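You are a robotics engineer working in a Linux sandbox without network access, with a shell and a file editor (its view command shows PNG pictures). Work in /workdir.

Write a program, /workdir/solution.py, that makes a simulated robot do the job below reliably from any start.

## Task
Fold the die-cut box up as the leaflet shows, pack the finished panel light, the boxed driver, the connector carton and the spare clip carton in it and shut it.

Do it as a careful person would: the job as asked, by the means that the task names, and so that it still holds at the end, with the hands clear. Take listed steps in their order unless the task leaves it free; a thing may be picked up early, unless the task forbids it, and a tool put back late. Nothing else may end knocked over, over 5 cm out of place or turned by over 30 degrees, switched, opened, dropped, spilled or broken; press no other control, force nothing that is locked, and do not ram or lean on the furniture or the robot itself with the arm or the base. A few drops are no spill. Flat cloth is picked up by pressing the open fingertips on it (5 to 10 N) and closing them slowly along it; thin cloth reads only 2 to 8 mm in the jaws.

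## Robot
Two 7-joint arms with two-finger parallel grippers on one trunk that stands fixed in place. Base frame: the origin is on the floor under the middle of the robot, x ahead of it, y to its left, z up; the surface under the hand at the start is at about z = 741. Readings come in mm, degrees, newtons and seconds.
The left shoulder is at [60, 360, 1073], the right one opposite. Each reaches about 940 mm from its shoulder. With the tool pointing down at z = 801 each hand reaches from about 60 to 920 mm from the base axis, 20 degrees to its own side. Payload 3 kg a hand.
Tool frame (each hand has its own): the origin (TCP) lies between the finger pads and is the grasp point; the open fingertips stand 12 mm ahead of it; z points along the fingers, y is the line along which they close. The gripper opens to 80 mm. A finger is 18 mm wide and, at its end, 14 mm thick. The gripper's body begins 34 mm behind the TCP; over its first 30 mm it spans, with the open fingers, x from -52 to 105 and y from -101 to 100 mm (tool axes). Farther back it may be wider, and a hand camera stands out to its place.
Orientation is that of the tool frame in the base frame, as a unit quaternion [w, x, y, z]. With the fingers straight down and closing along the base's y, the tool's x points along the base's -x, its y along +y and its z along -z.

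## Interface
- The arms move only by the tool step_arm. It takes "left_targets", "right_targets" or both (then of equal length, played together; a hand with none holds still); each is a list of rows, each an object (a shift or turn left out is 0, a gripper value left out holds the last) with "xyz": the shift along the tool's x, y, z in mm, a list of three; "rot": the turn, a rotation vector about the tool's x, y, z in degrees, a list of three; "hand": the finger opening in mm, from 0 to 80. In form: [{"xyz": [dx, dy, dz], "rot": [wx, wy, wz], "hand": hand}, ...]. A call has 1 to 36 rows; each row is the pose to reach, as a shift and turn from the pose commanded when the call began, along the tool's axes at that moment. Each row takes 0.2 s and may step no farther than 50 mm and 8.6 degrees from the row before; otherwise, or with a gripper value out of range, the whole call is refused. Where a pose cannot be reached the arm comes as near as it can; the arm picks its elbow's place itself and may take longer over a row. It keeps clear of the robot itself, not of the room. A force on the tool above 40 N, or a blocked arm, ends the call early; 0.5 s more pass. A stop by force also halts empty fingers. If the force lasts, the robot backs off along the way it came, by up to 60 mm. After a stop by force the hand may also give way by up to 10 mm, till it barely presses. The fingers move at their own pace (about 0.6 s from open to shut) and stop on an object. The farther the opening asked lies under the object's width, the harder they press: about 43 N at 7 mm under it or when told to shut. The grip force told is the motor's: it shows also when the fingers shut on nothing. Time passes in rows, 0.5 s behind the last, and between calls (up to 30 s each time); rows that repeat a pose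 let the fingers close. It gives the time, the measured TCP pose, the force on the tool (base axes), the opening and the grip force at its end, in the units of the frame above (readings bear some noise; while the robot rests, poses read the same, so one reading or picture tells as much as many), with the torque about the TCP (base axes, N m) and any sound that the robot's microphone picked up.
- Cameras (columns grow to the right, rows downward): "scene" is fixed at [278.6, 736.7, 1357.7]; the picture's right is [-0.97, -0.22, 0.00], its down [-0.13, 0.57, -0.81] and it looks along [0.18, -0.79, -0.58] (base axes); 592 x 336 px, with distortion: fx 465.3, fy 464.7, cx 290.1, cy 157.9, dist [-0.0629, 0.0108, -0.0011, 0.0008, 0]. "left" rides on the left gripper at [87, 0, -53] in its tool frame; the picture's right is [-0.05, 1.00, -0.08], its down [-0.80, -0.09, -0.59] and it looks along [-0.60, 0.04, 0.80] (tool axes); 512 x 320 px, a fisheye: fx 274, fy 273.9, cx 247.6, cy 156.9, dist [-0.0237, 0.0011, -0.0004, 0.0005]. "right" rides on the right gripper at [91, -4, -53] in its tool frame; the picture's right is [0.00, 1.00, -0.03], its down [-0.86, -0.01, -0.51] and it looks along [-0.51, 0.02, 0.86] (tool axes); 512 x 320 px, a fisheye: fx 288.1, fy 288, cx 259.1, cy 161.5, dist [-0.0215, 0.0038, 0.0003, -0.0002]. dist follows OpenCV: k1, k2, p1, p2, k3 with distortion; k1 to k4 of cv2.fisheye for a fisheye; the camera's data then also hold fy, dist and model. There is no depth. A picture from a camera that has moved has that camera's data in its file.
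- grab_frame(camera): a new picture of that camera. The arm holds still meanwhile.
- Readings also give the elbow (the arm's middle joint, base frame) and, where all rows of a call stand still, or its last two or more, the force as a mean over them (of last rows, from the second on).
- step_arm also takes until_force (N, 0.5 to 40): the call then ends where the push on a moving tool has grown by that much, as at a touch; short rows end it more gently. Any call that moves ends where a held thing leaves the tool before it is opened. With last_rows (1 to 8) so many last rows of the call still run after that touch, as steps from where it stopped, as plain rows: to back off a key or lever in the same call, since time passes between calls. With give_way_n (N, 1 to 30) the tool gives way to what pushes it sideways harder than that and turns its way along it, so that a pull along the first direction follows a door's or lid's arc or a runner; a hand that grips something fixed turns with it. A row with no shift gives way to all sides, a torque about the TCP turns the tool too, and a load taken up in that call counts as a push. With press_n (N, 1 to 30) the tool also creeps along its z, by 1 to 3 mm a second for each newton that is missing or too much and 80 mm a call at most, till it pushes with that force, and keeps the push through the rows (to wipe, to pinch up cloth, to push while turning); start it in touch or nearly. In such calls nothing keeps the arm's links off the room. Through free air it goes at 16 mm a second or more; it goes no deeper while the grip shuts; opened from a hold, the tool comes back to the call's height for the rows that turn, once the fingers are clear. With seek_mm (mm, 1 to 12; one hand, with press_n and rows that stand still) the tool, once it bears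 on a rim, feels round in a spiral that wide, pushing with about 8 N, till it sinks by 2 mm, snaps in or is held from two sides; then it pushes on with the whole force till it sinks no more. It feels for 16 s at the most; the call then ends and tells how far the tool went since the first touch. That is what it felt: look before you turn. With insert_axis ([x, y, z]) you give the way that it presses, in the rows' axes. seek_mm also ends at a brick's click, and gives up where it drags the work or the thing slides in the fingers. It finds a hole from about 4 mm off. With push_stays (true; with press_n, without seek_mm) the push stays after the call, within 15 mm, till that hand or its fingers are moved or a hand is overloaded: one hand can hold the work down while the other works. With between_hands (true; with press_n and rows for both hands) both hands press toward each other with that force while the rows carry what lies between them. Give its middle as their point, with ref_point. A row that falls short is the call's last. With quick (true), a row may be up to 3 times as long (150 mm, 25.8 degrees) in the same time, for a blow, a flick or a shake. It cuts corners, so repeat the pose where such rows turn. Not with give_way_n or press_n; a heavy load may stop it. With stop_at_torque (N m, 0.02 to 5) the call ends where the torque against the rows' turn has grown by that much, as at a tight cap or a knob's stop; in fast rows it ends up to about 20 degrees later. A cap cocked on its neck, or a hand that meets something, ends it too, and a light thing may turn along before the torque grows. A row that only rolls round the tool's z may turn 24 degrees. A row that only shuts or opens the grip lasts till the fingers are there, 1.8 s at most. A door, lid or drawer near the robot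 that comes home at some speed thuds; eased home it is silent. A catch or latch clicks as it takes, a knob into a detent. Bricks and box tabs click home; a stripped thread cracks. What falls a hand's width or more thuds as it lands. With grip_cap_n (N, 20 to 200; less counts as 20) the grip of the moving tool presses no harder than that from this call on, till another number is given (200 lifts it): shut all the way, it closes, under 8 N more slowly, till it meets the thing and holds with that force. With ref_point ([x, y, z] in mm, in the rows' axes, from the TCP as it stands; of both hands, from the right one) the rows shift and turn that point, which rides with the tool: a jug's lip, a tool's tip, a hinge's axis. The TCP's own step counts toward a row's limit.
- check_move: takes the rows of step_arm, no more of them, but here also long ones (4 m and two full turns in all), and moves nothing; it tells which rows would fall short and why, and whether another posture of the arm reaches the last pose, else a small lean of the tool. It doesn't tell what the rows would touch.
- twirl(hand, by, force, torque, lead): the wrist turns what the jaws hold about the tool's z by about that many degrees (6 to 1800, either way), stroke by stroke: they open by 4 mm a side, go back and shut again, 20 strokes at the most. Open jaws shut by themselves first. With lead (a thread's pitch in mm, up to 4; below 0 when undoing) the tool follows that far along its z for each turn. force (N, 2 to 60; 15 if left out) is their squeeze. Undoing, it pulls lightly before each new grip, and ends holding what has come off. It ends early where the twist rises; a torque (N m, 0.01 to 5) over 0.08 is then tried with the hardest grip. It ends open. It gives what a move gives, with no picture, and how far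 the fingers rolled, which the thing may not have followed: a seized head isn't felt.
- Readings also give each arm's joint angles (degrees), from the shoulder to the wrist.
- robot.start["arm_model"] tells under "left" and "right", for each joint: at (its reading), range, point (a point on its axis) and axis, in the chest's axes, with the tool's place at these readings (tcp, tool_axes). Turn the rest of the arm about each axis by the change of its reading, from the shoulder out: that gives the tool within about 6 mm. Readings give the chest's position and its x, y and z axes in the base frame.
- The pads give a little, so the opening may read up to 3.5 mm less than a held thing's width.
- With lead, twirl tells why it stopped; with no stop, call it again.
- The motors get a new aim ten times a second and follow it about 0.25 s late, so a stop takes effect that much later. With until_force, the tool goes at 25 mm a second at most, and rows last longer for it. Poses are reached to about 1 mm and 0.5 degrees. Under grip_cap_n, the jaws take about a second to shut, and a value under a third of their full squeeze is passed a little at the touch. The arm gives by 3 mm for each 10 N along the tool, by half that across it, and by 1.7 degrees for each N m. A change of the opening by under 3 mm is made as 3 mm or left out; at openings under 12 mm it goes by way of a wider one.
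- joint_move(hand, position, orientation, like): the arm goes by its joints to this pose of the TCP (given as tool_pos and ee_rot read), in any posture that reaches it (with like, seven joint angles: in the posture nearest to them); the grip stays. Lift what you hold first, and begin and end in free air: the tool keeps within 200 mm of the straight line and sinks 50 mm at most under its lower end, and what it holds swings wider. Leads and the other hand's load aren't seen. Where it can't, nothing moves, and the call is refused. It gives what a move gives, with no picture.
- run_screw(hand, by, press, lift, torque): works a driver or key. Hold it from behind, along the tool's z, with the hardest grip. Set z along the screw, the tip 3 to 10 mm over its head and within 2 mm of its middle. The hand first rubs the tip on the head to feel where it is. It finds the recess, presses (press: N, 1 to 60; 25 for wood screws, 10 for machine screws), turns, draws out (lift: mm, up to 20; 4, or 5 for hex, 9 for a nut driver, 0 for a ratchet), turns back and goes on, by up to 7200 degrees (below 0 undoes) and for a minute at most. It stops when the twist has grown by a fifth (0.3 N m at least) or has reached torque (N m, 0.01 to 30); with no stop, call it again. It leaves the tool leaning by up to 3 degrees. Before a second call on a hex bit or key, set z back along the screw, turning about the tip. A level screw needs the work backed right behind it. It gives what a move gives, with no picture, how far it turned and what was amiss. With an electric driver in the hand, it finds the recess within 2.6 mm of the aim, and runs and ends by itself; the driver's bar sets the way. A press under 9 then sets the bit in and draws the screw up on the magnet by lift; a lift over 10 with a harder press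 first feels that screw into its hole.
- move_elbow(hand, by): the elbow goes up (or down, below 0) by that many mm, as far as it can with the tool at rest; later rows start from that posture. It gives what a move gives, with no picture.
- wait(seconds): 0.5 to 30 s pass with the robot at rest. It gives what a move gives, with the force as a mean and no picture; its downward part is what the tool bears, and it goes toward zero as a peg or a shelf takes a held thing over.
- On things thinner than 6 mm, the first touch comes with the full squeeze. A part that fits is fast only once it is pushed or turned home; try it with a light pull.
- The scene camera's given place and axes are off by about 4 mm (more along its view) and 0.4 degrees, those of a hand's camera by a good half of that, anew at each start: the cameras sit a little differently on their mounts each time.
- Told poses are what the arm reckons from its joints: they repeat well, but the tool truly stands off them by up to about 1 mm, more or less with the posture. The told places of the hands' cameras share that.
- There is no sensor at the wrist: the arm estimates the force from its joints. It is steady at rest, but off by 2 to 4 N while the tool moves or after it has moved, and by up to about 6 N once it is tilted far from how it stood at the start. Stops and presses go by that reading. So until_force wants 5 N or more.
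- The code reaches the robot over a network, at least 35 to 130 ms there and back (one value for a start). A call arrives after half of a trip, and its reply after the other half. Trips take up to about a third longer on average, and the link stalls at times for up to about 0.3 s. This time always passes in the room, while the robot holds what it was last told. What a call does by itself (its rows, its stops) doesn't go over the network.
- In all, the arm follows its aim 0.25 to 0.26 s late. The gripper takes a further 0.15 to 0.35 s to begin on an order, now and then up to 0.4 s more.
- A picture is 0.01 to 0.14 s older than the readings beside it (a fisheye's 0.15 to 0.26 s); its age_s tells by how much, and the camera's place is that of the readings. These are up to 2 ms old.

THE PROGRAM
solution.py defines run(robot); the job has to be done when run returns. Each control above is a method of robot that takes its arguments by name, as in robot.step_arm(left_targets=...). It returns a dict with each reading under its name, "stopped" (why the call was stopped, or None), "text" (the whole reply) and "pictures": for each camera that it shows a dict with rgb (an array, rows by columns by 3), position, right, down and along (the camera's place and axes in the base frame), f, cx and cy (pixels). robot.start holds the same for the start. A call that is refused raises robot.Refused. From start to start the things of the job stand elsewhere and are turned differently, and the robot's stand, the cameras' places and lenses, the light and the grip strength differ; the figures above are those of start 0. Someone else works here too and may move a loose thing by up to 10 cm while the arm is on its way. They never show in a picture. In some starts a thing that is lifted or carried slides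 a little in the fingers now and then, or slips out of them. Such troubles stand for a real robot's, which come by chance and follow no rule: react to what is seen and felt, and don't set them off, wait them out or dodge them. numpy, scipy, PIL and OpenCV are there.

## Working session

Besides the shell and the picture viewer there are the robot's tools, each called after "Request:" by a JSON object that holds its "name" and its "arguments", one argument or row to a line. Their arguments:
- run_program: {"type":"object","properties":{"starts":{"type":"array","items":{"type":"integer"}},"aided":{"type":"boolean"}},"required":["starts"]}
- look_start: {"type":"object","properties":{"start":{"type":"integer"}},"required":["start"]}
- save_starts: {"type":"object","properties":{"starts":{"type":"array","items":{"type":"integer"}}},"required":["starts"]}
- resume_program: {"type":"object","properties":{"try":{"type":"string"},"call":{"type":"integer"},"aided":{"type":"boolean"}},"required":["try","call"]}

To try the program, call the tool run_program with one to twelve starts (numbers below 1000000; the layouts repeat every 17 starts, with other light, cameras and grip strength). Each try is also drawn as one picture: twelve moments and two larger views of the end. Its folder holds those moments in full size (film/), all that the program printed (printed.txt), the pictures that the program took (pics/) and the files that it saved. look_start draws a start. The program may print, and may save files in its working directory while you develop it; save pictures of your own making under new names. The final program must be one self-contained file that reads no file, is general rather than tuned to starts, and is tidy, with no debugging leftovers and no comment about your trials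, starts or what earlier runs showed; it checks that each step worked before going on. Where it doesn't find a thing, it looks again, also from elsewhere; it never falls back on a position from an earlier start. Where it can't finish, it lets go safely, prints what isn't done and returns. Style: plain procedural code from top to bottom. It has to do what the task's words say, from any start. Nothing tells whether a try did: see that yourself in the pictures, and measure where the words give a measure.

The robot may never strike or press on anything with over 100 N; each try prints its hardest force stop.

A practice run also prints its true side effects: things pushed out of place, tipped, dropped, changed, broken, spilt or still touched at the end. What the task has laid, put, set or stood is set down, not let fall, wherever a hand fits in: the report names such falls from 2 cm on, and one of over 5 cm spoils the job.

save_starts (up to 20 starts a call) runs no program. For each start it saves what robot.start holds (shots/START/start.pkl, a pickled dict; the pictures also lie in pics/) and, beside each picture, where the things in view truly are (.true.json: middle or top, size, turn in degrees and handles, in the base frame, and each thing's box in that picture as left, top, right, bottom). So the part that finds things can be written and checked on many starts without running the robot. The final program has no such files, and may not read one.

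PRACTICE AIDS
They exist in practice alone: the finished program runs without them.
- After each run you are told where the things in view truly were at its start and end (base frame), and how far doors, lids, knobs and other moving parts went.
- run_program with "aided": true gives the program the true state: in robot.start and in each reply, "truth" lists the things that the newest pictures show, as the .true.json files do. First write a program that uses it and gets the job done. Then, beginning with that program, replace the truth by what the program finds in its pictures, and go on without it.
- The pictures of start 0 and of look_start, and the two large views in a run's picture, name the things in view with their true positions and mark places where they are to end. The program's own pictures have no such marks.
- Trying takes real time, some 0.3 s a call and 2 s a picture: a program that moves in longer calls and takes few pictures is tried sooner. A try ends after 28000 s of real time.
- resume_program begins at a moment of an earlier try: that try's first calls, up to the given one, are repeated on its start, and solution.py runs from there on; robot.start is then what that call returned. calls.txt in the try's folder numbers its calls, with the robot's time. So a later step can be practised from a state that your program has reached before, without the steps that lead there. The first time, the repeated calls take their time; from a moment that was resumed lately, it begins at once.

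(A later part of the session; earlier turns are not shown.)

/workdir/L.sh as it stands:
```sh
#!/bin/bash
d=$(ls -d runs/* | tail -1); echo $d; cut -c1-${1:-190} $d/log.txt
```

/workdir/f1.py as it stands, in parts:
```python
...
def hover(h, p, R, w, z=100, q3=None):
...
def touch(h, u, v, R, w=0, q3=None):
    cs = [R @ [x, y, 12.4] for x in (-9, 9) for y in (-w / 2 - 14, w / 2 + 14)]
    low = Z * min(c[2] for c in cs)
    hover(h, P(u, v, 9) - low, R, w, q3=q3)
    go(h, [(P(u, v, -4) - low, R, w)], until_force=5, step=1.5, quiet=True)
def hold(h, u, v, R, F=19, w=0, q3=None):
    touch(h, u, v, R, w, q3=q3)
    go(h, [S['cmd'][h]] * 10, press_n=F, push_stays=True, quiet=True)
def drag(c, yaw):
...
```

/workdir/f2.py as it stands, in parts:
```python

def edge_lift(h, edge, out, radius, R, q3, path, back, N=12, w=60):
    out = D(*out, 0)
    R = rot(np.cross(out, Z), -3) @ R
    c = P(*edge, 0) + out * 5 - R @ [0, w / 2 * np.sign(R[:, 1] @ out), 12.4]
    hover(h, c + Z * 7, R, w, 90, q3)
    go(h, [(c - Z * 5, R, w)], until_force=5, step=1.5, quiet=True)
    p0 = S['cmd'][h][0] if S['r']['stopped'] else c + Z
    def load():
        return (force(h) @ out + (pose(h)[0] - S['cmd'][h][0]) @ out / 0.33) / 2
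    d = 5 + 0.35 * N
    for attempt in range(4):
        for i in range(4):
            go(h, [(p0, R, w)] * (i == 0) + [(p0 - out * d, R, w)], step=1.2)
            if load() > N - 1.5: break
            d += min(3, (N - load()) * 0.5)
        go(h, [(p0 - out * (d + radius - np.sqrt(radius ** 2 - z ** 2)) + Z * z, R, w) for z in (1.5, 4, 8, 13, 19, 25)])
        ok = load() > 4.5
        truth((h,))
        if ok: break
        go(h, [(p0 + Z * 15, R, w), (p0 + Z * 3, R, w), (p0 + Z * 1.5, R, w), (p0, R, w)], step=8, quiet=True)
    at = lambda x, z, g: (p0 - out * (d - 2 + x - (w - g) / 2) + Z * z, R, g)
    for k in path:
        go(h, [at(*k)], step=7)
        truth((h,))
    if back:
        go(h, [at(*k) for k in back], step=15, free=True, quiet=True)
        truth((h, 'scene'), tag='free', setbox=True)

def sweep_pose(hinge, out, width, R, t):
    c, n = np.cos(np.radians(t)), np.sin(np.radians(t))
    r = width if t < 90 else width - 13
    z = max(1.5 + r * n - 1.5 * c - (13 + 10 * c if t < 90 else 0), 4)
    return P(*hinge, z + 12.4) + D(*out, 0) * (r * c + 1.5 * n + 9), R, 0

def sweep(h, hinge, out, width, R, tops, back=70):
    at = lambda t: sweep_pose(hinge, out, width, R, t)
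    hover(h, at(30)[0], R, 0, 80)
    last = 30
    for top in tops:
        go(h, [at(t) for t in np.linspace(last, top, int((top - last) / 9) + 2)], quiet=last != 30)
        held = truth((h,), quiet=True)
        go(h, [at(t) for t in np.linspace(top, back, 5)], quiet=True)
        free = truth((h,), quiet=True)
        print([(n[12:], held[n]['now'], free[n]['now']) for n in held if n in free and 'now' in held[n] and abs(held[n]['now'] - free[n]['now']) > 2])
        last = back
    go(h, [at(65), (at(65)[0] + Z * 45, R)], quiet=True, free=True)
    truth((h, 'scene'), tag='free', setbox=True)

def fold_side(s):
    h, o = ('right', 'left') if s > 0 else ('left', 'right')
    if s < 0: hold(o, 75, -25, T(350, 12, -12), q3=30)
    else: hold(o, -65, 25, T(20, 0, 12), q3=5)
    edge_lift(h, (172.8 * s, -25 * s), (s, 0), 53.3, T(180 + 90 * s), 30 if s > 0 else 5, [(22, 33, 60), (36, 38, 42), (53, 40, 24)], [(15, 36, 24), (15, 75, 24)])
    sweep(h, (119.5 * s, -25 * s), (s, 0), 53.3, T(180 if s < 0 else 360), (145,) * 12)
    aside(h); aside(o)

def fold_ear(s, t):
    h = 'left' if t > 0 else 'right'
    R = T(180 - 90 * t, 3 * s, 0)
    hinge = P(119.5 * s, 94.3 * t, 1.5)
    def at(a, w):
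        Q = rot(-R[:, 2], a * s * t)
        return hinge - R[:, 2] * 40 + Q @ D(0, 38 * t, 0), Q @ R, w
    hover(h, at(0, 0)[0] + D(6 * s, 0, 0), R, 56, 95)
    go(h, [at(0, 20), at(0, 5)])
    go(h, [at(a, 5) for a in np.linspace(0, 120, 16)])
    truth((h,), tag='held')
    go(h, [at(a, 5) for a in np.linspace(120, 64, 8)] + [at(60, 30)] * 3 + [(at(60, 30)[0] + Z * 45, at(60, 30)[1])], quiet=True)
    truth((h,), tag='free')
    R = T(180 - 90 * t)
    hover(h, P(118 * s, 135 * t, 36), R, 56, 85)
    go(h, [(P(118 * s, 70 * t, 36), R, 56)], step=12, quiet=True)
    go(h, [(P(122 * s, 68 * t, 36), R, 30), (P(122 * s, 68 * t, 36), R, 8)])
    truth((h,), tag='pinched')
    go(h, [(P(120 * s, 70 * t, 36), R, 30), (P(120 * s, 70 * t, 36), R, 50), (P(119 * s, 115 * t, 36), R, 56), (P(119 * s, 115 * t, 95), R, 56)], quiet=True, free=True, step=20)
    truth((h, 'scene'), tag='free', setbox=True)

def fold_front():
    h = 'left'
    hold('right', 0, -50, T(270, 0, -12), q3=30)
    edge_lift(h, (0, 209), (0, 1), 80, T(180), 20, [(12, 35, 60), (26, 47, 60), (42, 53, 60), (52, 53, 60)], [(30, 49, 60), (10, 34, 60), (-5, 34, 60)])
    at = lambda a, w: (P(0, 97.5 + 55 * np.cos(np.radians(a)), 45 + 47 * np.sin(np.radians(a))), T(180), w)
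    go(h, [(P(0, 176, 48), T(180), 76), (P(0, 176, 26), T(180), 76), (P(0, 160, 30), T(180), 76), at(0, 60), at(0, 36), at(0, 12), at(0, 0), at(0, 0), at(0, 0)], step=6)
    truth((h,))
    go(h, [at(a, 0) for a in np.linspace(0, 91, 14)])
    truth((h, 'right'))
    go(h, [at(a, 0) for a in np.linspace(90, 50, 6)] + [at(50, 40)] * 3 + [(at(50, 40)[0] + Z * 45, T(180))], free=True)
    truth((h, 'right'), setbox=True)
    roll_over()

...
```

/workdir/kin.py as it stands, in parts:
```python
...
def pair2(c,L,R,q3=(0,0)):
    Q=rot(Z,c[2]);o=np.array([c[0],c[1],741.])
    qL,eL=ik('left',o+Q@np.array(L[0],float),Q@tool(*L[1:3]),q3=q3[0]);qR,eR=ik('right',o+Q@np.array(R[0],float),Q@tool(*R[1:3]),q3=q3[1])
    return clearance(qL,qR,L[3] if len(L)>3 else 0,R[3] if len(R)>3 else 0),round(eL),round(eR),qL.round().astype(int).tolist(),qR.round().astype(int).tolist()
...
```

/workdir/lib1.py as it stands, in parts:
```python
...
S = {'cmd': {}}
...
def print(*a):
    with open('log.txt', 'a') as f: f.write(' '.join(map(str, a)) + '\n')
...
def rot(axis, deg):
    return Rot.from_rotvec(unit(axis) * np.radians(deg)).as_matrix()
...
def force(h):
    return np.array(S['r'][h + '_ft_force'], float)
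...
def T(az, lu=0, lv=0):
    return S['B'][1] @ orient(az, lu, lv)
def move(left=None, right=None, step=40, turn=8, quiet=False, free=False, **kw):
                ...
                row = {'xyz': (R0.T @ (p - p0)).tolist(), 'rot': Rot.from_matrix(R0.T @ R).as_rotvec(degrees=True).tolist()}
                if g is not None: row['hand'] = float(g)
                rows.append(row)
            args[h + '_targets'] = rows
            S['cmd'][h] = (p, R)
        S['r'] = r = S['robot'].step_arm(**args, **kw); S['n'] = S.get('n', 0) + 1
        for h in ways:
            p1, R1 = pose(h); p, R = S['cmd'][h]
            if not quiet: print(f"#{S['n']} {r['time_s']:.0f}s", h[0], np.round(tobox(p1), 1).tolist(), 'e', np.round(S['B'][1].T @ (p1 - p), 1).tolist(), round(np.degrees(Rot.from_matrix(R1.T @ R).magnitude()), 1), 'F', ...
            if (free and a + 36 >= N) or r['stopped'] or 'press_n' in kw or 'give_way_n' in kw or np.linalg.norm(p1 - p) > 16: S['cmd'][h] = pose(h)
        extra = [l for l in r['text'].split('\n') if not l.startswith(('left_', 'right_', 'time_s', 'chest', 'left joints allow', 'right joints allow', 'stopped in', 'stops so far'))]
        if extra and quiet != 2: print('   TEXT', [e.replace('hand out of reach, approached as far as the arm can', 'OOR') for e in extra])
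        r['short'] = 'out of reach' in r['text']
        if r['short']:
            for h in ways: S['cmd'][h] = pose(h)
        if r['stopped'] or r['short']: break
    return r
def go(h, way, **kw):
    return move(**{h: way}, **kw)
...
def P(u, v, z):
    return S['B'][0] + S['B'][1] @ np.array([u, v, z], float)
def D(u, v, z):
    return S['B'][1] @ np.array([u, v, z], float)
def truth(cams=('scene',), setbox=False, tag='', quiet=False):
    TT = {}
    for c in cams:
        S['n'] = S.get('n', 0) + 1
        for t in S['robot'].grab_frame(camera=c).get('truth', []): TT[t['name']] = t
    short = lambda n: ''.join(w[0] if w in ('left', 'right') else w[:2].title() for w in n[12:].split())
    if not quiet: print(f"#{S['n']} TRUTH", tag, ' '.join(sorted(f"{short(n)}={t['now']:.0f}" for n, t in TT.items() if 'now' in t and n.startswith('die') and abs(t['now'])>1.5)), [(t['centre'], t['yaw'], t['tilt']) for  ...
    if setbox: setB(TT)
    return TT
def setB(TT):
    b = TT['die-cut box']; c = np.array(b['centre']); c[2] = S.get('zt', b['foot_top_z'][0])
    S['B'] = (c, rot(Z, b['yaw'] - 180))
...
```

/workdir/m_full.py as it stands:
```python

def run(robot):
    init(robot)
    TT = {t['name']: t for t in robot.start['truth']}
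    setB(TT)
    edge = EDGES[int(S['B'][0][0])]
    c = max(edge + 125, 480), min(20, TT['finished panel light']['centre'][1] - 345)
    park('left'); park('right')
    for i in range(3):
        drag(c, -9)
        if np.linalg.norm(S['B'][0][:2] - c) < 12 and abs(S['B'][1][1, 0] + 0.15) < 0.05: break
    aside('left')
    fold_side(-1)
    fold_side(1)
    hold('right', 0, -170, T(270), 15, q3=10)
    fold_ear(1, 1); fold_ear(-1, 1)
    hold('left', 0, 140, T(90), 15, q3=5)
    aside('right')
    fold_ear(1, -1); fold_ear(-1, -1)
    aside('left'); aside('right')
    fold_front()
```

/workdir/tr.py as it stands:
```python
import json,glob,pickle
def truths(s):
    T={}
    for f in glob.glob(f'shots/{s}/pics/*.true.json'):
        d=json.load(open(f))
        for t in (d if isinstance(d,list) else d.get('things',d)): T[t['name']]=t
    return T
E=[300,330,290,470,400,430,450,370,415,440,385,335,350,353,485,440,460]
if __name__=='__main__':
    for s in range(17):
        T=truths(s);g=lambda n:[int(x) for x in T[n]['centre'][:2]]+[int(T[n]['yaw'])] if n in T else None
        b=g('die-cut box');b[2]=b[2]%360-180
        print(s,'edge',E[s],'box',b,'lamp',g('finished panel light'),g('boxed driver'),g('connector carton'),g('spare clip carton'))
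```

```bash
cd /workdir
python - <<'E'
s=open('f2.py').read()
a=s.index("    d = 5 + 0.35 * N"); b=s.index("def sweep_pose")
s=s[:a]+'''    d = 5 + 0.35 * N
    for i in range(4):
        go(h, [(p0 - out * d, R, w)], step=1.2)
        if load() > N - 1.5: break
        d += min(3, (N - load()) * 0.5)
    arc = lambda d, zs: [(p0 - out * (d + radius - np.sqrt(radius ** 2 - z ** 2)) + Z * z, R, w) for z in zs]
    down = [(p0 + Z * z, R, w) for z in (26, 14, 6, 3, 1.5, 0.5)]
    go(h, arc(d, (1.5, 4, 8, 13, 19, 25, 30)))
    go(h, down + arc(d - 5, (0.5,)) + arc(d - 3.5, (0.5,)) + arc(d - 2, (0.5,)) + arc(d - 1, (0.5, 2, 5, 9, 14, 19, 25, 30)))
    at = lambda x, z, g: (p0 - out * (d - 2 + x - (w - g) / 2) + Z * z, R, g)
    go(h, down + arc(d - 5, (0.5,)) + arc(d - 3.5, (0.5,)) + arc(d - 2, (0.5, 2, 5, 9, 14, 19, 25)))
    go(h, [at(*k) for k in path], step=7)
    go(h, [at(*k) for k in back], step=15, free=True, quiet=True)
    truth((h,), tag='free', setbox=True)

'''+s[b:]
a=s.index("def sweep(h"); b=s.index("def fold_side")
s=s[:a]+'''def sweep(h, hinge, out, width, R, tops, back=80):
    at = lambda t: sweep_pose(hinge, out, width, R, t)
    hover(h, at(30)[0], R, 0, 80)
    way = [at(t) for t in np.linspace(30, 80, 6)]
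    for top in tops:
        r = go(h, way + [at(t) for t in (95, 108, 120, 128, top - 12, top - 8, top - 5, top - 2, top)])
        way = [at(t) for t in (125, 105, back)]
    truth((h,), tag='held')
    go(h, way + [at(65), (at(65)[0] + Z * 45, R)], quiet=True, free=True)
    truth((h,), tag='free', setbox=True)

'''+s[b:]
s=s.replace("(145,) * 12","(146 if s < 0 else 149,) * 6").replace("N=12, w=60","N=11, w=60")
s=s.replace("""    truth((h,), tag='held')
    go(h, [at(a, 5) for a in np.linspace(120""","""    go(h, [at(a, 5) for a in np.linspace(120""")
s=s.replace("""    truth((h,), tag='free')
    R = T(180 - 90 * t)""","""    if t > 0: return truth((h,), tag='free', setbox=True)
    R = T(180 - 90 * t)""").replace("    truth((h,), tag='pinched')\n","").replace("truth((h, 'scene'), tag='free', setbox=True)","truth((h,), tag='free', setbox=True)").replace("truth((h, 'right')","truth((h,)")
open('f2.py','w').write(s)
s=open('f1.py').read().replace("F=19","F=16")
open('f1.py','w').write(s)
s=open('lib1.py').read().replace("    if setbox: setB(TT)","    if setbox and 'die-cut box' in TT: setB(TT)")
open('lib1.py','w').write(s)
E
cat lib1.py f1.py f2.py m_full.py > solution.py
```

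```text
(no output)
```

Request:
{"name": "run_program", "arguments": {
  "starts": [12],
  "aided": true
}}

```text
start 12: the program ran to its end; ended at 319 s after 164 calls; force stops 2, the hardest at 40 N; side effects: none; picture: runs/040_start12/film.png
truly, at the start (base frame, mm): die-cut box middle [546.0, 13.0, 733.0], turned 170.0 degrees; finished panel light middle [522.0, 382.0, 820.0], turned 4.0 degrees; die-cut box inside top [545.0, 11.0, 734.0], turned 170.0 degrees; boxed driver middle [453.0, -428.0, 742.0], turned -17.0 degrees; connector carton middle [631.0, -510.0, 741.0], turned -179.0 degrees; spare clip carton middle [709.0, -329.0, 741.0], turned -95.0 degrees; die-cut box right side middle [402.0, 37.0, 733.0], turned to 0.0 degrees (shut 90.0, open 0.0); die-cut box right front ear middle [423.0, 159.0, 733.0], turned to 0.0 degrees (shut 90.0, open 0.0); die-cut box front wall middle [567.0, 135.0, 733.0], turned to -0.0 degrees (shut 90.0, open 0.0); die-cut box wall top middle [572.0, 165.0, 733.0], turned to -0.0 degrees (shut 90.0, open 0.0); die-cut box inner wall middle [577.0, 194.0, 733.0], turned to -0.0 degrees (shut 90.0, open 0.0); die-cut box right back ear middle [381.0, -85.0, 733.0], turned to 0.0 degrees (shut 90.0, open 0.0); die-cut box back wall middle [525.0, -110.0, 733.0], turned to -0.0 degrees (shut 90.0, open 0.0); die-cut box lid middle [505.0, -227.0, 733.0], turned to 0.0 degrees (shut 90.0, open 0.0); die-cut box lid flap middle [486.0, -340.0, 733.0], turned to 0.0 degrees (shut 90.0, open 0.0); spring clip middle [450.0, 371.0, 819.0], turned to -0.0 degrees (shut 0.0, open 140.0)
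truly, at the end (base frame, mm): die-cut box middle [490.0, 7.0, 733.0], turned 170.0 degrees; finished panel light middle [522.0, 382.0, 820.0], turned 4.0 degrees; die-cut box inside top [490.0, 5.0, 734.0], turned 170.0 degrees; boxed driver middle [453.0, -428.0, 742.0], turned -17.0 degrees; connector carton middle [631.0, -510.0, 741.0], turned -179.0 degrees; spare clip carton middle [709.0, -329.0, 741.0], turned -95.0 degrees; die-cut box front wall middle [513.0, 129.0, 733.0], turned to 0.6 degrees (shut 90.0, open 0.0); die-cut box wall top middle [518.0, 159.0, 733.0], turned to -0.6 degrees (shut 90.0, open 0.0); die-cut box left front ear middle [607.0, 97.0, 763.0], turned to 57.6 degrees (shut 90.0, open 0.0); die-cut box inner wall middle [524.0, 188.0, 733.0], turned to -0.5 degrees (shut 90.0, open 0.0); die-cut box left side middle [611.0, -15.0, 759.0], turned to 81.7 degrees (shut 90.0, open 0.0); die-cut box right front ear middle [369.0, 155.0, 734.0], turned to 0.3 degrees (shut 90.0, open 0.0); die-cut box right side middle [346.0, 34.0, 734.0], turned to 2.6 degrees (shut 90.0, open 0.0); die-cut box left back ear middle [566.0, -103.0, 763.0], turned to 89.1 degrees (shut 90.0, open 0.0); die-cut box lid middle [446.0, -232.0, 733.0], turned to -0.4 degrees (shut 90.0, open 0.0); die-cut box back wall middle [468.0, -115.0, 733.0], turned to 0.3 degrees (shut 90.0, open 0.0)
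truly, parts that move: die-cut box right side turns from 90 (shut) to 0 (open) degrees: 0 at the start, 0 to 18.5 on the way, 2.6 at the end; die-cut box right front ear turns from 90 (shut) to 0 (open) degrees: 0 at the start, 0 to 0.5 on the way, 0.3 at the end; die-cut box front wall turns from 90 (shut) to 0 (open) degrees: -0 at the start, -0 to 8.9 on the way, 0.6 at the end; die-cut box wall top turns from 90 (shut) to 0 (open) degrees: -0 at the start, -0.6 to 7.8 on the way, -0.6 at the end; die-cut box inner wall turns from 90 (shut) to 0 (open) degrees: -0 at the start, -0.5 to 7.1 on the way, -0.5 at the end; die-cut box right back ear turns from 90 (shut) to 0 (open) degrees: 0 at the start, -0.3 to 0 on the way, -0.3 at the end; die-cut box back wall turns from 90 (shut) to 0 (open) degrees: -0 at the start, -0.2 to 0.7 on the way, 0.3 at the end; die-cut box lid turns from 90 (shut) to 0 (open) degrees: 0 at the start, -0.4 to 0.1 on the way, -0.4 at the end
```

```bash
cd /workdir; ./L.sh 200 | sed -E 's/ q [-0-9 ]+/ /' | cut -c1-130
```

```text
runs/040_start12
#7 20s l [-25.0, 67.0, 15.2] e [2.5, 0.2, 3.7] 0.7 F [3, 1, 6] w 0.0 21 
#7 20s r [-0.2, -194.1, 15.5] e [2.6, 0.1, 3.7] 0.8 F [3, -2, 8] w 0.0 21 
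#10 TRUTH   [([487.0, 20.0, 733.0], 170.0, 0)]
#20 45s l [-142.2, 25.2, 13.8] e [-2.4, 0.5, -0.1] 0.5 F [-7, 1, 2] w 60.7 3 
#21 46s l [-141.7, 25.5, 13.8] e [-3.7, 0.8, -0.1] 0.5 F [-9, 0, 2] w 61.1 3 
#22 48s l [-134.1, 26.9, 41.3] e [-5.4, 2.3, -2.6] 1.0 F [-14, 3, -2] w 62.4 6 
#23 52s l [-134.2, 26.4, 41.6] e [-4.5, 1.7, -2.3] 0.9 F [-11, 2, -2] w 62.0 5 
#24 53s l [-137.1, 25.1, 42.0] e [-3.4, 0.4, 3.1] 0.4 F [0, -1, 1] w 60.1 0 STOP in row 2 (right hand): the force on the tool pass
#25 56s l [-105.4, 24.7, 54.0] e [-0.4, 0.0, 0.1] 0.1 F [0, -1, 0] w 23.8 0 
#27 TRUTH free rSi=2 [([490.0, 21.0, 733.0], 170.0, 0)]
#29 65s l [-95.7, 25.3, 38.3] e [0.2, 0.3, 0.6] 0.2 F [0, -1, 0] w 0.0 21 
#30 68s l [-95.6, 24.8, 38.8] e [0.4, -0.2, 1.1] 0.2 F [-1, -1, 0] w 0.0 22 
#31 71s l [-95.9, 24.7, 38.3] e [0.1, -0.3, 0.6] 0.2 F [0, 0, 0] w 0.0 21 
#32 74s l [-95.8, 25.2, 38.5] e [0.1, 0.2, 0.8] 0.2 F [0, -1, 0] w 0.0 21 
#33 77s l [-95.8, 24.3, 38.6] e [0.1, -0.7, 0.9] 0.2 F [1, 0, 1] w 0.0 21 
#34 80s l [-95.6, 24.6, 38.1] e [0.3, -0.4, 0.4] 0.2 F [1, -1, 1] w 0.0 21 
#35 TRUTH held rSi=2 [([490.0, 21.0, 733.0], 170.0, 0)]
#37 TRUTH free rSi=2 [([490.0, 21.0, 733.0], 170.0, 0)]
elbow left -15.6 -4.4
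elbow right 47.5 14.6
elbow right 3.9 27.1
#52 112s r [142.8, -25.8, 15.5] e [3.8, -0.5, 0.2] 0.2 F [7, -1, -1] w 61.1 4 
#53 113s r [141.9, -26.8, 15.5] e [3.8, -1.5, 0.2] 0.2 F [8, -1, -1] w 61.1 5 
#54 115s r [132.5, -27.4, 45.2] e [3.6, -2.1, -0.1] 0.3 F [7, -5, -1] w 61.1 4 
#55 119s r [131.1, -25.8, 44.1] e [1.2, -0.5, -1.2] 0.2 F [4, 0, -3] w 60.4 2 
#56 122s r [135.1, -25.8, 40.4] e [1.2, -0.5, 0.1] 0.1 F [3, -1, -3] w 60.1 1 
#57 124s r [107.1, -25.5, 55.6] e [1.9, -0.2, 0.3] 0.1 F [4, -1, 1] w 25.1 2 
#59 TRUTH free lSi=44 rSi=2 [([489.0, 19.0, 733.0], 169.0, 0)]
#61 134s r [97.8, -23.6, 41.5] e [3.1, 1.4, 5.6] 0.4 F [7, -2, 9] w 0.0 19 
#62 137s r [97.4, -24.4, 41.4] e [2.7, 0.6, 5.5] 0.5 F [6, -1, 9] w 0.0 19 
#63 140s r [97.8, -24.6, 41.0] e [3.1, 0.4, 5.1] 0.3 F [6, -4, 9] w 0.0 19 
#64 142s r [97.3, -24.7, 41.1] e [2.6, 0.3, 5.2] 0.4 F [6, -3, 9] w 0.0 19 
#65 145s r [97.5, -23.7, 41.0] e [2.8, 1.3, 5.1] 0.4 F [6, 0, 8] w 0.0 19 
#66 148s r [97.8, -24.0, 40.9] e [3.0, 1.0, 5.0] 0.3 F [7, -1, 9] w 0.0 19 
#67 TRUTH held lBaEa=-13 lFrEa=-13 lSi=141 rSi=2 [([489.0, 19.0, 733.0], 169.0, 0)]
#69 TRUTH free lSi=81 rSi=2 [([489.0, 19.0, 733.0], 169.0, 0)]
elbow right 44.5 3.4
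#80 175s l [121.5, 132.7, 41.3] e [-0.1, 0.4, -0.1] 0.3 F [0, -1, 0] w 5.9 0 
#81 179s l [88.8, 75.7, 42.8] e [0.1, 0.4, -0.4] 0.3 F [0, 0, 0] w 5.9 0 
#83 TRUTH free lFrEa=59 lSi=80 [([489.0, 20.0, 733.0], 169.0, 0)]
#85 186s l [-121.5, 133.0, 41.7] e [0.1, 0.7, 0.3] 0.6 F [-1, 0, 0] w 5.0 0 
#86 190s l [-89.3, 74.7, 43.5] e [-0.6, -0.6, 0.3] 0.4 F [0, -1, 0] w 5.0 0 
#88 TRUTH free rSi=2 [([490.0, 20.0, 733.0], 169.0, 0)]
#96 207s r [121.0, -131.9, 41.2] e [-0.6, 0.4, -0.2] 0.1 F [1, -1, 0] w 4.3 1 
#97 211s r [88.4, -74.7, 42.5] e [-0.4, 0.6, -0.7] 0.6 F [-1, -2, 1] w 4.0 0 
#101 221s r [122.1, -68.1, 36.0] e [0.1, -0.1, 0.0] 0.3 F [-1, -1, 1] w 8.6 2 
#103 TRUTH free lBaEa=90 lFrEa=57 lSi=84 [([492.0, 19.0, 733.0], 170.0, 0)]
#105 227s r [-121.4, -132.1, 41.6] e [0.2, 0.2, 0.2] 0.2 F [-1, 0, 1] w 5.6 0 
#106 231s r [-88.9, -75.1, 43.2] e [-0.2, 0.2, 0.0] 0.1 F [0, -1, 0] w 5.6 0 
#110 240s r [-122.2, -68.3, 37.1] e [-0.2, -0.3, 1.1] 0.4 F [0, -3, -1] w 7.3 0 
#112 TRUTH free lFrEa=58 lSi=83 rSi=2 [([492.0, 19.0, 733.0], 170.0, 0)]
elbow right 20.5 4.5
elbow right -2.6 30.8
elbow left -4.1 19.2
#127 270s l [0.1, 179.1, 14.8] e [0.2, 2.9, -0.2] 0.3 F [-1, 8, 0] w 61.4 4 
#128 270s l [0.0, 178.8, 14.8] e [0.2, 4.0, -0.2] 0.3 F [0, 10, 0] w 62.0 5 
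#129 272s l [-0.2, 171.9, 45.2] e [-0.1, 2.8, 0.2] 0.4 F [1, 7, 0] w 61.4 4 
#130 276s l [0.1, 169.6, 44.9] e [0.2, -0.4, -0.1] 0.2 F [0, -1, -1] w 60.1 0 
#131 280s l [-0.2, 174.2, 39.8] e [-0.0, 1.4, -0.2] 0.4 F [0, 3, -1] w 60.7 2 
#132 281s l [0.3, 163.9, 56.3] e [0.5, 39.1, -11.7] 0.5 F [0, -1, 0] w 60.1 0 STOP in row 5 (right hand): the force on the tool pa
#134 TRUTH free lBaEa=89 lFrEa=58 lSi=82 rSi=3 [([490.0, 7.0, 733.0], 170.0, 0)]
#135 288s l [0.1, 152.2, 45.5] e [0.1, -0.3, 0.5] 0.5 F [0, 0, -2] w 0.0 21 
#136 TRUTH  lBaEa=89 lFrEa=58 lSi=82 rSi=3 [([490.0, 7.0, 733.0], 170.0, 0)]
#137 292s l [-0.5, 95.9, 91.9] e [-0.5, -0.7, -0.1] 0.5 F [0, -1, 0] w 0.0 21 
#138 TRUTH  lBaEa=89 lFrEa=58 lSi=82 rSi=3 [([490.0, 7.0, 733.0], 170.0, 0)]
#139 295s l [-0.5, 132.7, 126.2] e [-0.5, -0.1, 0.2] 0.5 F [0, 0, 0] w 39.9 0 
#140 TRUTH  lBaEa=89 lFrEa=58 lSi=82 rSi=3 [([490.0, 7.0, 733.0], 170.0, 0)]
#142 300s l [0.4, 106.6, 77.6] e [0.4, -0.3, 0.2] 0.6 F [0, -1, -1] w 56.1 0 
#143 TRUTH  lBaEa=89 lFrEa=58 lSi=82 rSi=3 [([490.0, 7.0, 733.0], 170.0, 0)]
#144 302s l [0.1, 90.7, 66.9] e [0.1, -0.8, 0.1] 0.5 F [1, -1, -1] w 38.9 0 
#145 TRUTH  lBaEa=89 lFrEa=58 lSi=82 rSi=3 [([490.0, 7.0, 733.0], 170.0, 0)]
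#146 303s l [0.5, 91.0, 62.0] e [0.5, 0.3, 0.2] 0.5 F [0, -1, 0] w 38.9 0 
#147 TRUTH  lBaEa=89 lFrEa=58 lSi=82 rSi=3 [([490.0, 7.0, 733.0], 170.0, 0)]
#148 304s l [0.9, 85.3, 60.3] e [0.9, 0.0, 0.1] 0.5 F [0, 0, -1] w 41.9 0 
#149 TRUTH  lBaEa=89 lFrEa=58 lSi=82 rSi=3 [([490.0, 7.0, 733.0], 170.0, 0)]
elbow right 45.9 20.4
#153 310s l [0.6, 83.6, 53.2] e [0.6, -0.2, 0.4] 0.4 F [1, -1, 1] w 38.9 0 
#154 TRUTH  lBaEa=89 lFrEa=58 lSi=82 rSi=3 [([490.0, 7.0, 733.0], 170.0, 0)]
#155 312s l [0.8, 84.6, 45.8] e [0.8, -0.0, -0.3] 0.4 F [0, -2, 0] w 33.0 0 
#156 TRUTH  lBaEa=89 lFrEa=58 lSi=82 rSi=3 [([490.0, 7.0, 733.0], 170.0, 0)]
#157 314s l [0.6, 88.4, 39.6] e [0.6, 0.2, 0.0] 0.4 F [0, -1, -1] w 24.1 0 
#158 TRUTH  lBaEa=89 lFrEa=58 lSi=82 rSi=3 [([490.0, 7.0, 733.0], 170.0, 0)]
#159 316s l [0.7, 91.4, 35.9] e [0.7, -0.6, -0.8] 0.3 F [0, -1, 0] w 14.9 0 
#160 TRUTH  lBaEa=89 lFrEa=58 lSi=82 rSi=3 [([490.0, 7.0, 733.0], 170.0, 0)]
#161 317s l [0.4, 93.4, 32.6] e [0.4, -0.6, -0.4] 0.3 F [0, 0, 0] w 5.9 0 
#162 TRUTH  lBaEa=89 lFrEa=58 lSi=82 rSi=3 [([490.0, 7.0, 733.0], 170.0, 0)]
#163 319s l [0.5, 93.4, 102.7] e [0.5, -0.6, -0.3] 0.3 F [-1, 0, -2] w 40.3 0 
#164 TRUTH  lBaEa=89 lFrEa=58 lSi=82 rSi=3 [([490.0, 7.0, 733.0], 170.0, 0)]
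```

```bash
cd /workdir
python tr.py 2>/dev/null | head -20; cat > t1.py <<'E'
from kin import *
cs=[(480,20),(490,-100),(610,10),(565,-150)]
def worst(L,R,yaw,q3):
    o=[pair2((*c,yaw),L,R,q3) for c in cs]
    return min(x[0][0] for x in o),max(max(x[1],x[2]) for x in o)
for yaw in (-9,):
 for H in [((75,-25,15),350,(12,-12)),((30,-25,15),350,(12,-12)),((30,-25,15),350,(18,-8)),((30,-25,15),350,(8,-18)),((30,-25,15),350,(20,-20)),((30,-30,15),330,(14,-14)),((10,-25,15),350,(20,-20))]:
  for pl in (0,12):
   print('near',yaw,H,pl,[worst(L,H,yaw,(5,30)) for L in (((-142,25,15),90,(-3,pl),60),((-120,25,48),90,(-3,pl),40),((-103,25,54),90,(-3,pl),24),((-96,25,38),180,(0,pl),0))])
 for H in [((-65,25,15),20,(0,12)),((-30,25,15),20,(0,12)),((-30,25,15),180,(-12,12)),((-30,25,15),20,(-12,14)),((-30,25,15),160,(-12,14)),((-30,25,15),180,(-20,20)),((-10,25,15),180,(-20,20))]:
  for pl in (0,-12):
   print('far',yaw,H,pl,[worst(H,R,yaw,(5,30)) for R in (((142,-25,15),270,(3,pl),60),((120,-25,48),270,(3,pl),40),((103,-25,54),270,(3,pl),24),((96,-25,38),360,(0,pl),0))])
E
time python t1.py
```

```text
0 edge 300 box [552, 45, -14] lamp [522, 340, -4] [542, -375, 158] [326, -329, 51] [408, -363, -94]
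1 edge 330 box [594, -31, -5] lamp [540, 247, -3] [390, -475, -179] [487, -505, 40] [768, -539, 174]
2 edge 290 box [450, 150, 3] lamp [509, 491, -4] [590, -259, 52] [410, -312, -133] [742, -240, 125]
3 edge 470 box [662, 85, -9] lamp [669, 366, 3] [934, -261, 78] [757, -503, -8] [749, -401, 81]
4 edge 400 box [590, -99, -29] lamp [666, 219, -6] [640, -439, -131] [473, -512, -135] [716, -553, 139]
5 edge 430 box [608, -6, -21] lamp [645, 289, -7] [607, -486, 68] [671, -496, -8] [459, -470, 168]
6 edge 450 box [651, 77, -38] lamp [642, 366, 2] [883, -453, -113] [514, -429, 28] [698, -463, 30]
7 edge 370 box [545, 85, 19] lamp [536, 384, 6] [865, -284, -160] [652, -403, -48] [490, -290, 127]
8 edge 415 box [607, 23, -11] lamp [624, 336, 0] [572, -496, -91] [840, -404, 8] [561, -387, 99]
9 edge 440 box [674, 55, -4] lamp [609, 308, 6] [648, -501, -114] [635, -372, 168] [766, -399, 137]
10 edge 385 box [535, 10, 8] lamp [569, 374, 2] [778, -315, 7] [528, -412, 38] [664, -393, 48]
11 edge 335 box [569, 15, -38] lamp [577, 302, -6] [638, -348, -177] [360, -449, -175] [456, -406, -8]
12 edge 350 box [546, 13, -10] lamp [522, 382, 4] [453, -428, -17] [631, -510, -179] [709, -329, -95]
13 edge 353 box [561, 4, 2] lamp [555, 278, 2] [723, -574, -124] [515, -452, -122] [748, -425, -171]
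14 edge 485 box [679, -60, -2] lamp [672, 352, 1] [908, -394, -175] [882, -334, 29] [660, -492, 32]
15 edge 440 box [572, -99, 1] lamp [630, 195, -3] [501, -583, -101] [890, -531, -8] [730, -548, 178]
16 edge 460 box [643, -86, -18] lamp [682, 248, -5] [741, -622, 58] [748, -483, 112] [567, -576, 108]
near -9 ((75, -25, 15), 350, (12, -12)) 0 [(70, 0), (35, 0), (21, 0), (20, 0)]
near -9 ((75, -25, 15), 350, (12, -12)) 12 [(68, 0), (51, 0), (39, 0), (46, 0)]
near -9 ((30, -25, 15), 350, (12, -12)) 0 [(33, 0), (12, 0), (-1, 0), (-16, 0)]
near -9 ((30, -25, 15), 350, (12, -12)) 12 [(23, 0), (33, 0), (26, 0), (19, 0)]
near -9 ((30, -25, 15), 350, (18, -8)) 0 [(50, 0), (21, 0), (10, 0), (-4, 0)]
near -9 ((30, -25, 15), 350, (18, -8)) 12 [(47, 0), (38, 0), (28, 0), (24, 0)]
near -9 ((30, -25, 15), 350, (8, -18)) 0 [(28, 0), (8, 0), (-4, 0), (-19, 0)]
near -9 ((30, -25, 15), 350, (8, -18)) 12 [(11, 0), (32, 0), (23, 0), (17, 0)]
near -9 ((30, -25, 15), 350, (20, -20)) 0 [(66, 0), (44, 0), (31, 0), (25, 0)]
near -9 ((30, -25, 15), 350, (20, -20)) 12 [(66, 0), (60, 0), (45, 0), (52, 0)]
near -9 ((30, -30, 15), 330, (14, -14)) 0 [(45, 0), (22, 0), (10, 0), (-4, 0)]
near -9 ((30, -30, 15), 330, (14, -14)) 12 [(33, 0), (41, 0), (33, 0), (29, 0)]
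near -9 ((10, -25, 15), 350, (20, -20)) 0 [(50, 0), (33, 0), (21, 0), (8, 0)]
near -9 ((10, -25, 15), 350, (20, -20)) 12 [(48, 0), (42, 0), (26, 0), (37, 0)]
far -9 ((-65, 25, 15), 20, (0, 12)) 0 [(30, 0), (26, 0), (9, 0), (14, 0)]
far -9 ((-65, 25, 15), 20, (0, 12)) -12 [(38, 0), (27, 0), (10, 0), (26, 0)]
far -9 ((-30, 25, 15), 20, (0, 12)) 0 [(10, 0), (-9, 0), (-25, 0), (2, 0)]
far -9 ((-30, 25, 15), 20, (0, 12)) -12 [(14, 0), (-8, 0), (-24, 0), (10, 0)]
far -9 ((-30, 25, 15), 180, (-12, 12)) 0 [(41, 0), (33, 0), (19, 0), (18, 0)]
far -9 ((-30, 25, 15), 180, (-12, 12)) -12 [(55, 0), (35, 0), (18, 0), (30, 0)]
far -9 ((-30, 25, 15), 20, (-12, 14)) 0 [(1, 22), (-20, 22), (-34, 22), (-46, 22)]
far -9 ((-30, 25, 15), 20, (-12, 14)) -12 [(5, 22), (-19, 22), (-31, 22), (-33, 22)]
far -9 ((-30, 25, 15), 160, (-12, 14)) 0 [(1, 0), (-21, 0), (-34, 0), (-47, 0)]
far -9 ((-30, 25, 15), 160, (-12, 14)) -12 [(4, 0), (-19, 0), (-32, 0), (-33, 0)]
far -9 ((-30, 25, 15), 180, (-20, 20)) 0 [(10, 4), (-12, 4), (-25, 4), (-39, 4)]
far -9 ((-30, 25, 15), 180, (-20, 20)) -12 [(18, 4), (-2, 4), (-14, 4), (-23, 4)]
far -9 ((-10, 25, 15), 180, (-20, 20)) 0 [(0, 0), (-18, 0), (-31, 0), (-47, 0)]
far -9 ((-10, 25, 15), 180, (-20, 20)) -12 [(10, 0), (-9, 0), (-21, 0), (-30, 0)]
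real	0m3.082s
user	0m2.897s
sys	0m0.153s
```

```bash
cd /workdir && cat > t1.py <<'E'
from kin import *
cs=[(480,20),(490,-100),(610,10),(565,-150)]
def worst(L,R,yaw,q3):
    o=[pair2((*c,yaw),L,R,q3) for c in cs]
    return min(x[0][0] for x in o),max(max(x[1],x[2]) for x in o)
yaw=-9
for H in [((40,-25,15),350,(14,-12)),((45,-30,15),335,(14,-12)),((45,-30,15),320,(14,-10))]:
   print('near',H,[worst(L,H,yaw,(5,30)) for L in (((-142,25,15),90,(-3,0),60),((-120,25,48),90,(-3,6),40),((-103,25,54),90,(-3,14),24),((-93,25,36),180,(0,14),0))])
for H in [((-40,25,15),180,(-12,12)),((-40,25,15),190,(-12,12)),((-40,25,15),200,(-12,12)),((-40,30,15),190,(-14,8)),((-40,30,15),200,(-8,12))]:
   print('far',H,[worst(H,R,yaw,(5,30)) for R in (((142,-25,15),270,(3,0),60),((120,-25,48),270,(3,-6),40),((103,-25,54),270,(3,-14),24),((93,-25,36),360,(0,-14),0))])
for H in [((0,-50,15),270,(0,-12)),((0,-25,15),270,(0,-12)),((0,-25,15),270,(0,-17))]:
   print('front',H,[worst(L,H,yaw,(20,30)) for L in (((0,120,70),180,(0,3),60),((0,97,92),180,(0,0),0),((0,122,92),180,(0,18),60),((0,107,77),180,(0,22),56),((0,85,60),180,(0,20),40))])
E
time python t1.py
```

```text
near ((40, -25, 15), 350, (14, -12)) [(49, 0), (30, 0), (34, 0), (28, 0)]
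near ((45, -30, 15), 335, (14, -12)) [(56, 0), (35, 0), (39, 0), (34, 0)]
near ((45, -30, 15), 320, (14, -10)) [(53, 0), (32, 0), (36, 0), (33, 0)]
far ((-40, 25, 15), 180, (-12, 12)) [(48, 0), (45, 0), (28, 0), (34, 0)]
far ((-40, 25, 15), 190, (-12, 12)) [(48, 0), (32, 0), (16, 0), (34, 0)]
far ((-40, 25, 15), 200, (-12, 12)) [(41, 0), (20, 0), (4, 0), (34, 0)]
far ((-40, 30, 15), 190, (-14, 8)) [(49, 0), (35, 0), (18, 0), (29, 0)]
far ((-40, 30, 15), 200, (-8, 12)) [(35, 0), (14, 0), (-1, 0), (-5, 0)]
front ((0, -50, 15), 270, (0, -12)) [(36, 0), (24, 0), (72, 0), (60, 0), (29, 0)]
front ((0, -25, 15), 270, (0, -12)) [(14, 0), (-1, 0), (48, 0), (36, 0), (10, 0)]
front ((0, -25, 15), 270, (0, -17)) [(20, 0), (10, 0), (59, 0), (46, 0), (15, 0)]
real	0m1.478s
user	0m1.537s
sys	0m0.075s
```

```bash
cd /workdir && python - <<'E'
s=open('f2.py').read()
a=s.index("    down = [(p0"); b=s.index("def sweep_pose")
s=s[:a]+'''    way = arc(d, (1.5, 4, 8, 13, 19, 25))
    if twice:
        go(h, way + arc(d, (30,)) + arc(d - 2, (26,)) + arc(d - 4, (20,)) + arc(d - 6, (14,)))
        go(h, [(p0 + Z * z, R, w) for z in (10, 6, 3, 1.5, 0.5)] + arc(d - 5, (0.5,)) + arc(d - 3.5, (0.5,)) + arc(d - 2, (0.5,)) + arc(d - 1, (0.5, 0.5)))
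        way = arc(d - 1, (2, 5, 9, 14, 19, 25))
    at = lambda x, z, g, lean=0: (p0 - out * (d - 2 + x - (w - g) / 2) + Z * z, rot(D(-1, 0, 0), lean) @ R, g)
    go(h, way + [at(*k) for k in path], step=7)
    go(h, [at(*k) for k in back], step=10, free=True, quiet=True)
    truth((h,), tag='free', setbox=True)

'''+s[b:]
s=s.replace("N=11, w=60","twice=True, N=12, w=60")
s=s.replace("hold(o, 75, -25, T(350, 12, -12), q3=30)","hold(o, 45, -30, T(335, 14, -12), q3=30)").replace("hold(o, -65, 25, T(20, 0, 12), q3=5)","hold(o, -40, 25, T(180, -12, 12), q3=5)")
s=s.replace("[(22, 33, 60), (36, 38, 42), (53, 40, 24)], [(15, 36, 24), (15, 75, 24)]","[(14, 33, 60, -3 * s), (24, 38, 52, -6 * s), (36, 40, 42, -10 * s), (53, 42, 24, -14 * s)], [(15, 36, 24, -14 * s), (15, 75, 24, -14 * s)]")
s=s.replace("T(180 if s < 0 else 360), (146 if s < 0 else 149,) * 6","T(180 if s < 0 else 360, 0, -14 * s), np.linspace(147, 154, 6) + 2 * s")
s=s.replace("hold('right', 0, -50, T(270, 0, -12), q3=30)","hold('right', 0, -38, T(270, 0, -16), q3=30)")
s=s.replace("(10, 34, 60), (-5, 34, 60)])","(10, 34, 60), (-5, 34, 60)], False)")
s=s.replace("45 + 47 * np.sin(np.radians(a))), T(180), w)","45 + 47 * np.sin(np.radians(a))), T(180, 0, a / 15), w)")
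open('f2.py','w').write(s)
s=open('f1.py').read().replace("F=16","F=17")
s=s.replace("""    go(h, [(P(u, v, -4) - low, R, w)], until_force=5, step=1.5, quiet=True)
""","""    S['f0'] = force(h)
    go(h, [(P(u, v, -4) - low, R, w)], until_force=5, step=1.5, quiet=True)
""").replace("press_n=F, push_stays=True, quiet=True)","press_n=float(F - S['f0'] @ R[:, 2]), push_stays=True)")
open('f1.py','w').write(s)
s=open('lib1.py').read().replace("""'q', ' '.join(str(int(q)) for q in r[h + '_joint angles']),""","""'o', np.round(S['B'][1].T @ force('left' if h == 'right' else 'right')).astype(int).tolist(),""")
open('lib1.py','w').write(s)
E
cat lib1.py f1.py f2.py m_full.py > solution.py
```

```text
(no output)
```

Request:
{"name": "run_program", "arguments": {
  "starts": [12],
  "aided": true
}}

```text
start 12: the program ran to its end; ended at 312 s after 162 calls; force stops 1, the hardest at 40 N; side effects: none; picture: runs/041_start12/film.png
truly, at the start (base frame, mm): die-cut box middle [546.0, 13.0, 733.0], turned 170.0 degrees; finished panel light middle [522.0, 382.0, 820.0], turned 4.0 degrees; die-cut box inside top [545.0, 11.0, 734.0], turned 170.0 degrees; boxed driver middle [453.0, -428.0, 742.0], turned -17.0 degrees; connector carton middle [631.0, -510.0, 741.0], turned -179.0 degrees; spare clip carton middle [709.0, -329.0, 741.0], turned -95.0 degrees; die-cut box right side middle [402.0, 37.0, 733.0], turned to 0.0 degrees (shut 90.0, open 0.0); die-cut box right front ear middle [423.0, 159.0, 733.0], turned to 0.0 degrees (shut 90.0, open 0.0); die-cut box front wall middle [567.0, 135.0, 733.0], turned to -0.0 degrees (shut 90.0, open 0.0); die-cut box wall top middle [572.0, 165.0, 733.0], turned to -0.0 degrees (shut 90.0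, open 0.0); die-cut box inner wall middle [577.0, 194.0, 733.0], turned to -0.0 degrees (shut 90.0, open 0.0); die-cut box right back ear middle [381.0, -85.0, 733.0], turned to 0.0 degrees (shut 90.0, open 0.0); die-cut box back wall middle [525.0, -110.0, 733.0], turned to -0.0 degrees (shut 90.0, open 0.0); die-cut box lid middle [505.0, -227.0, 733.0], turned to 0.0 degrees (shut 90.0, open 0.0); die-cut box lid flap middle [486.0, -340.0, 733.0], turned to 0.0 degrees (shut 90.0, open 0.0); spring clip middle [450.0, 371.0, 819.0], turned to -0.0 degrees (shut 0.0, open 140.0)
truly, at the end (base frame, mm): die-cut box middle [489.0, 20.0, 733.0], turned 168.0 degrees; finished panel light middle [522.0, 382.0, 820.0], turned 4.0 degrees; die-cut box inside top [489.0, 19.0, 734.0], turned 168.0 degrees; boxed driver middle [453.0, -428.0, 742.0], turned -17.0 degrees; connector carton middle [631.0, -510.0, 741.0], turned -179.0 degrees; spare clip carton middle [709.0, -329.0, 741.0], turned -95.0 degrees; die-cut box front wall middle [515.0, 142.0, 733.0], turned to 0.8 degrees (shut 90.0, open 0.0); die-cut box wall top middle [521.0, 171.0, 734.0], turned to -0.5 degrees (shut 90.0, open 0.0); die-cut box inner wall middle [527.0, 200.0, 734.0], turned to -0.3 degrees (shut 90.0, open 0.0); die-cut box right front ear middle [372.0, 172.0, 735.0], turned to 0.1 degrees (shut 90.0, open 0.0); die-cut box left front ear middle [658.0, 111.0, 733.0], turned to 0.1 degrees (shut 90.0, open 0.0); die-cut box right side middle [346.0, 51.0, 735.0], turned to 4.4 degrees (shut 90.0, open 0.0); die-cut box left side middle [632.0, -10.0, 733.0], turned to 0.0 degrees (shut 90.0, open 0.0); die-cut box lid middle [438.0, -218.0, 733.0], turned to 0.0 degrees (shut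 90.0, open 0.0); die-cut box back wall middle [463.0, -101.0, 733.0], turned to -0.0 degrees (shut 90.0, open 0.0); die-cut box lid flap middle [414.0, -330.0, 733.0], turned to 0.0 degrees (shut 90.0, open 0.0)
truly, parts that move: die-cut box right side turns from 90 (shut) to 0 (open) degrees: 0 at the start, 0 to 5 on the way, 4.4 at the end; die-cut box right front ear turns from 90 (shut) to 0 (open) degrees: 0 at the start, 0 to 0.1 on the way, 0.1 at the end; die-cut box front wall turns from 90 (shut) to 0 (open) degrees: -0 at the start, -0 to 0.9 on the way, 0.8 at the end; die-cut box wall top turns from 90 (shut) to 0 (open) degrees: -0 at the start, -0.5 to 0.2 on the way, -0.5 at the end; die-cut box inner wall turns from 90 (shut) to 0 (open) degrees: -0 at the start, -0.3 to -0 on the way, -0.3 at the end; die-cut box right back ear turns from 90 (shut) to 0 (open) degrees: 0 at the start, 0 to 0 on the way, 0 at the end; die-cut box back wall turns from 90 (shut) to 0 (open) degrees: -0 at the start, -0 to -0 on the way, -0 at the end; die-cut box lid turns from 90 (shut) to 0 (open) degrees: 0 at the start, 0 to 0 on the way, 0 at the end
```

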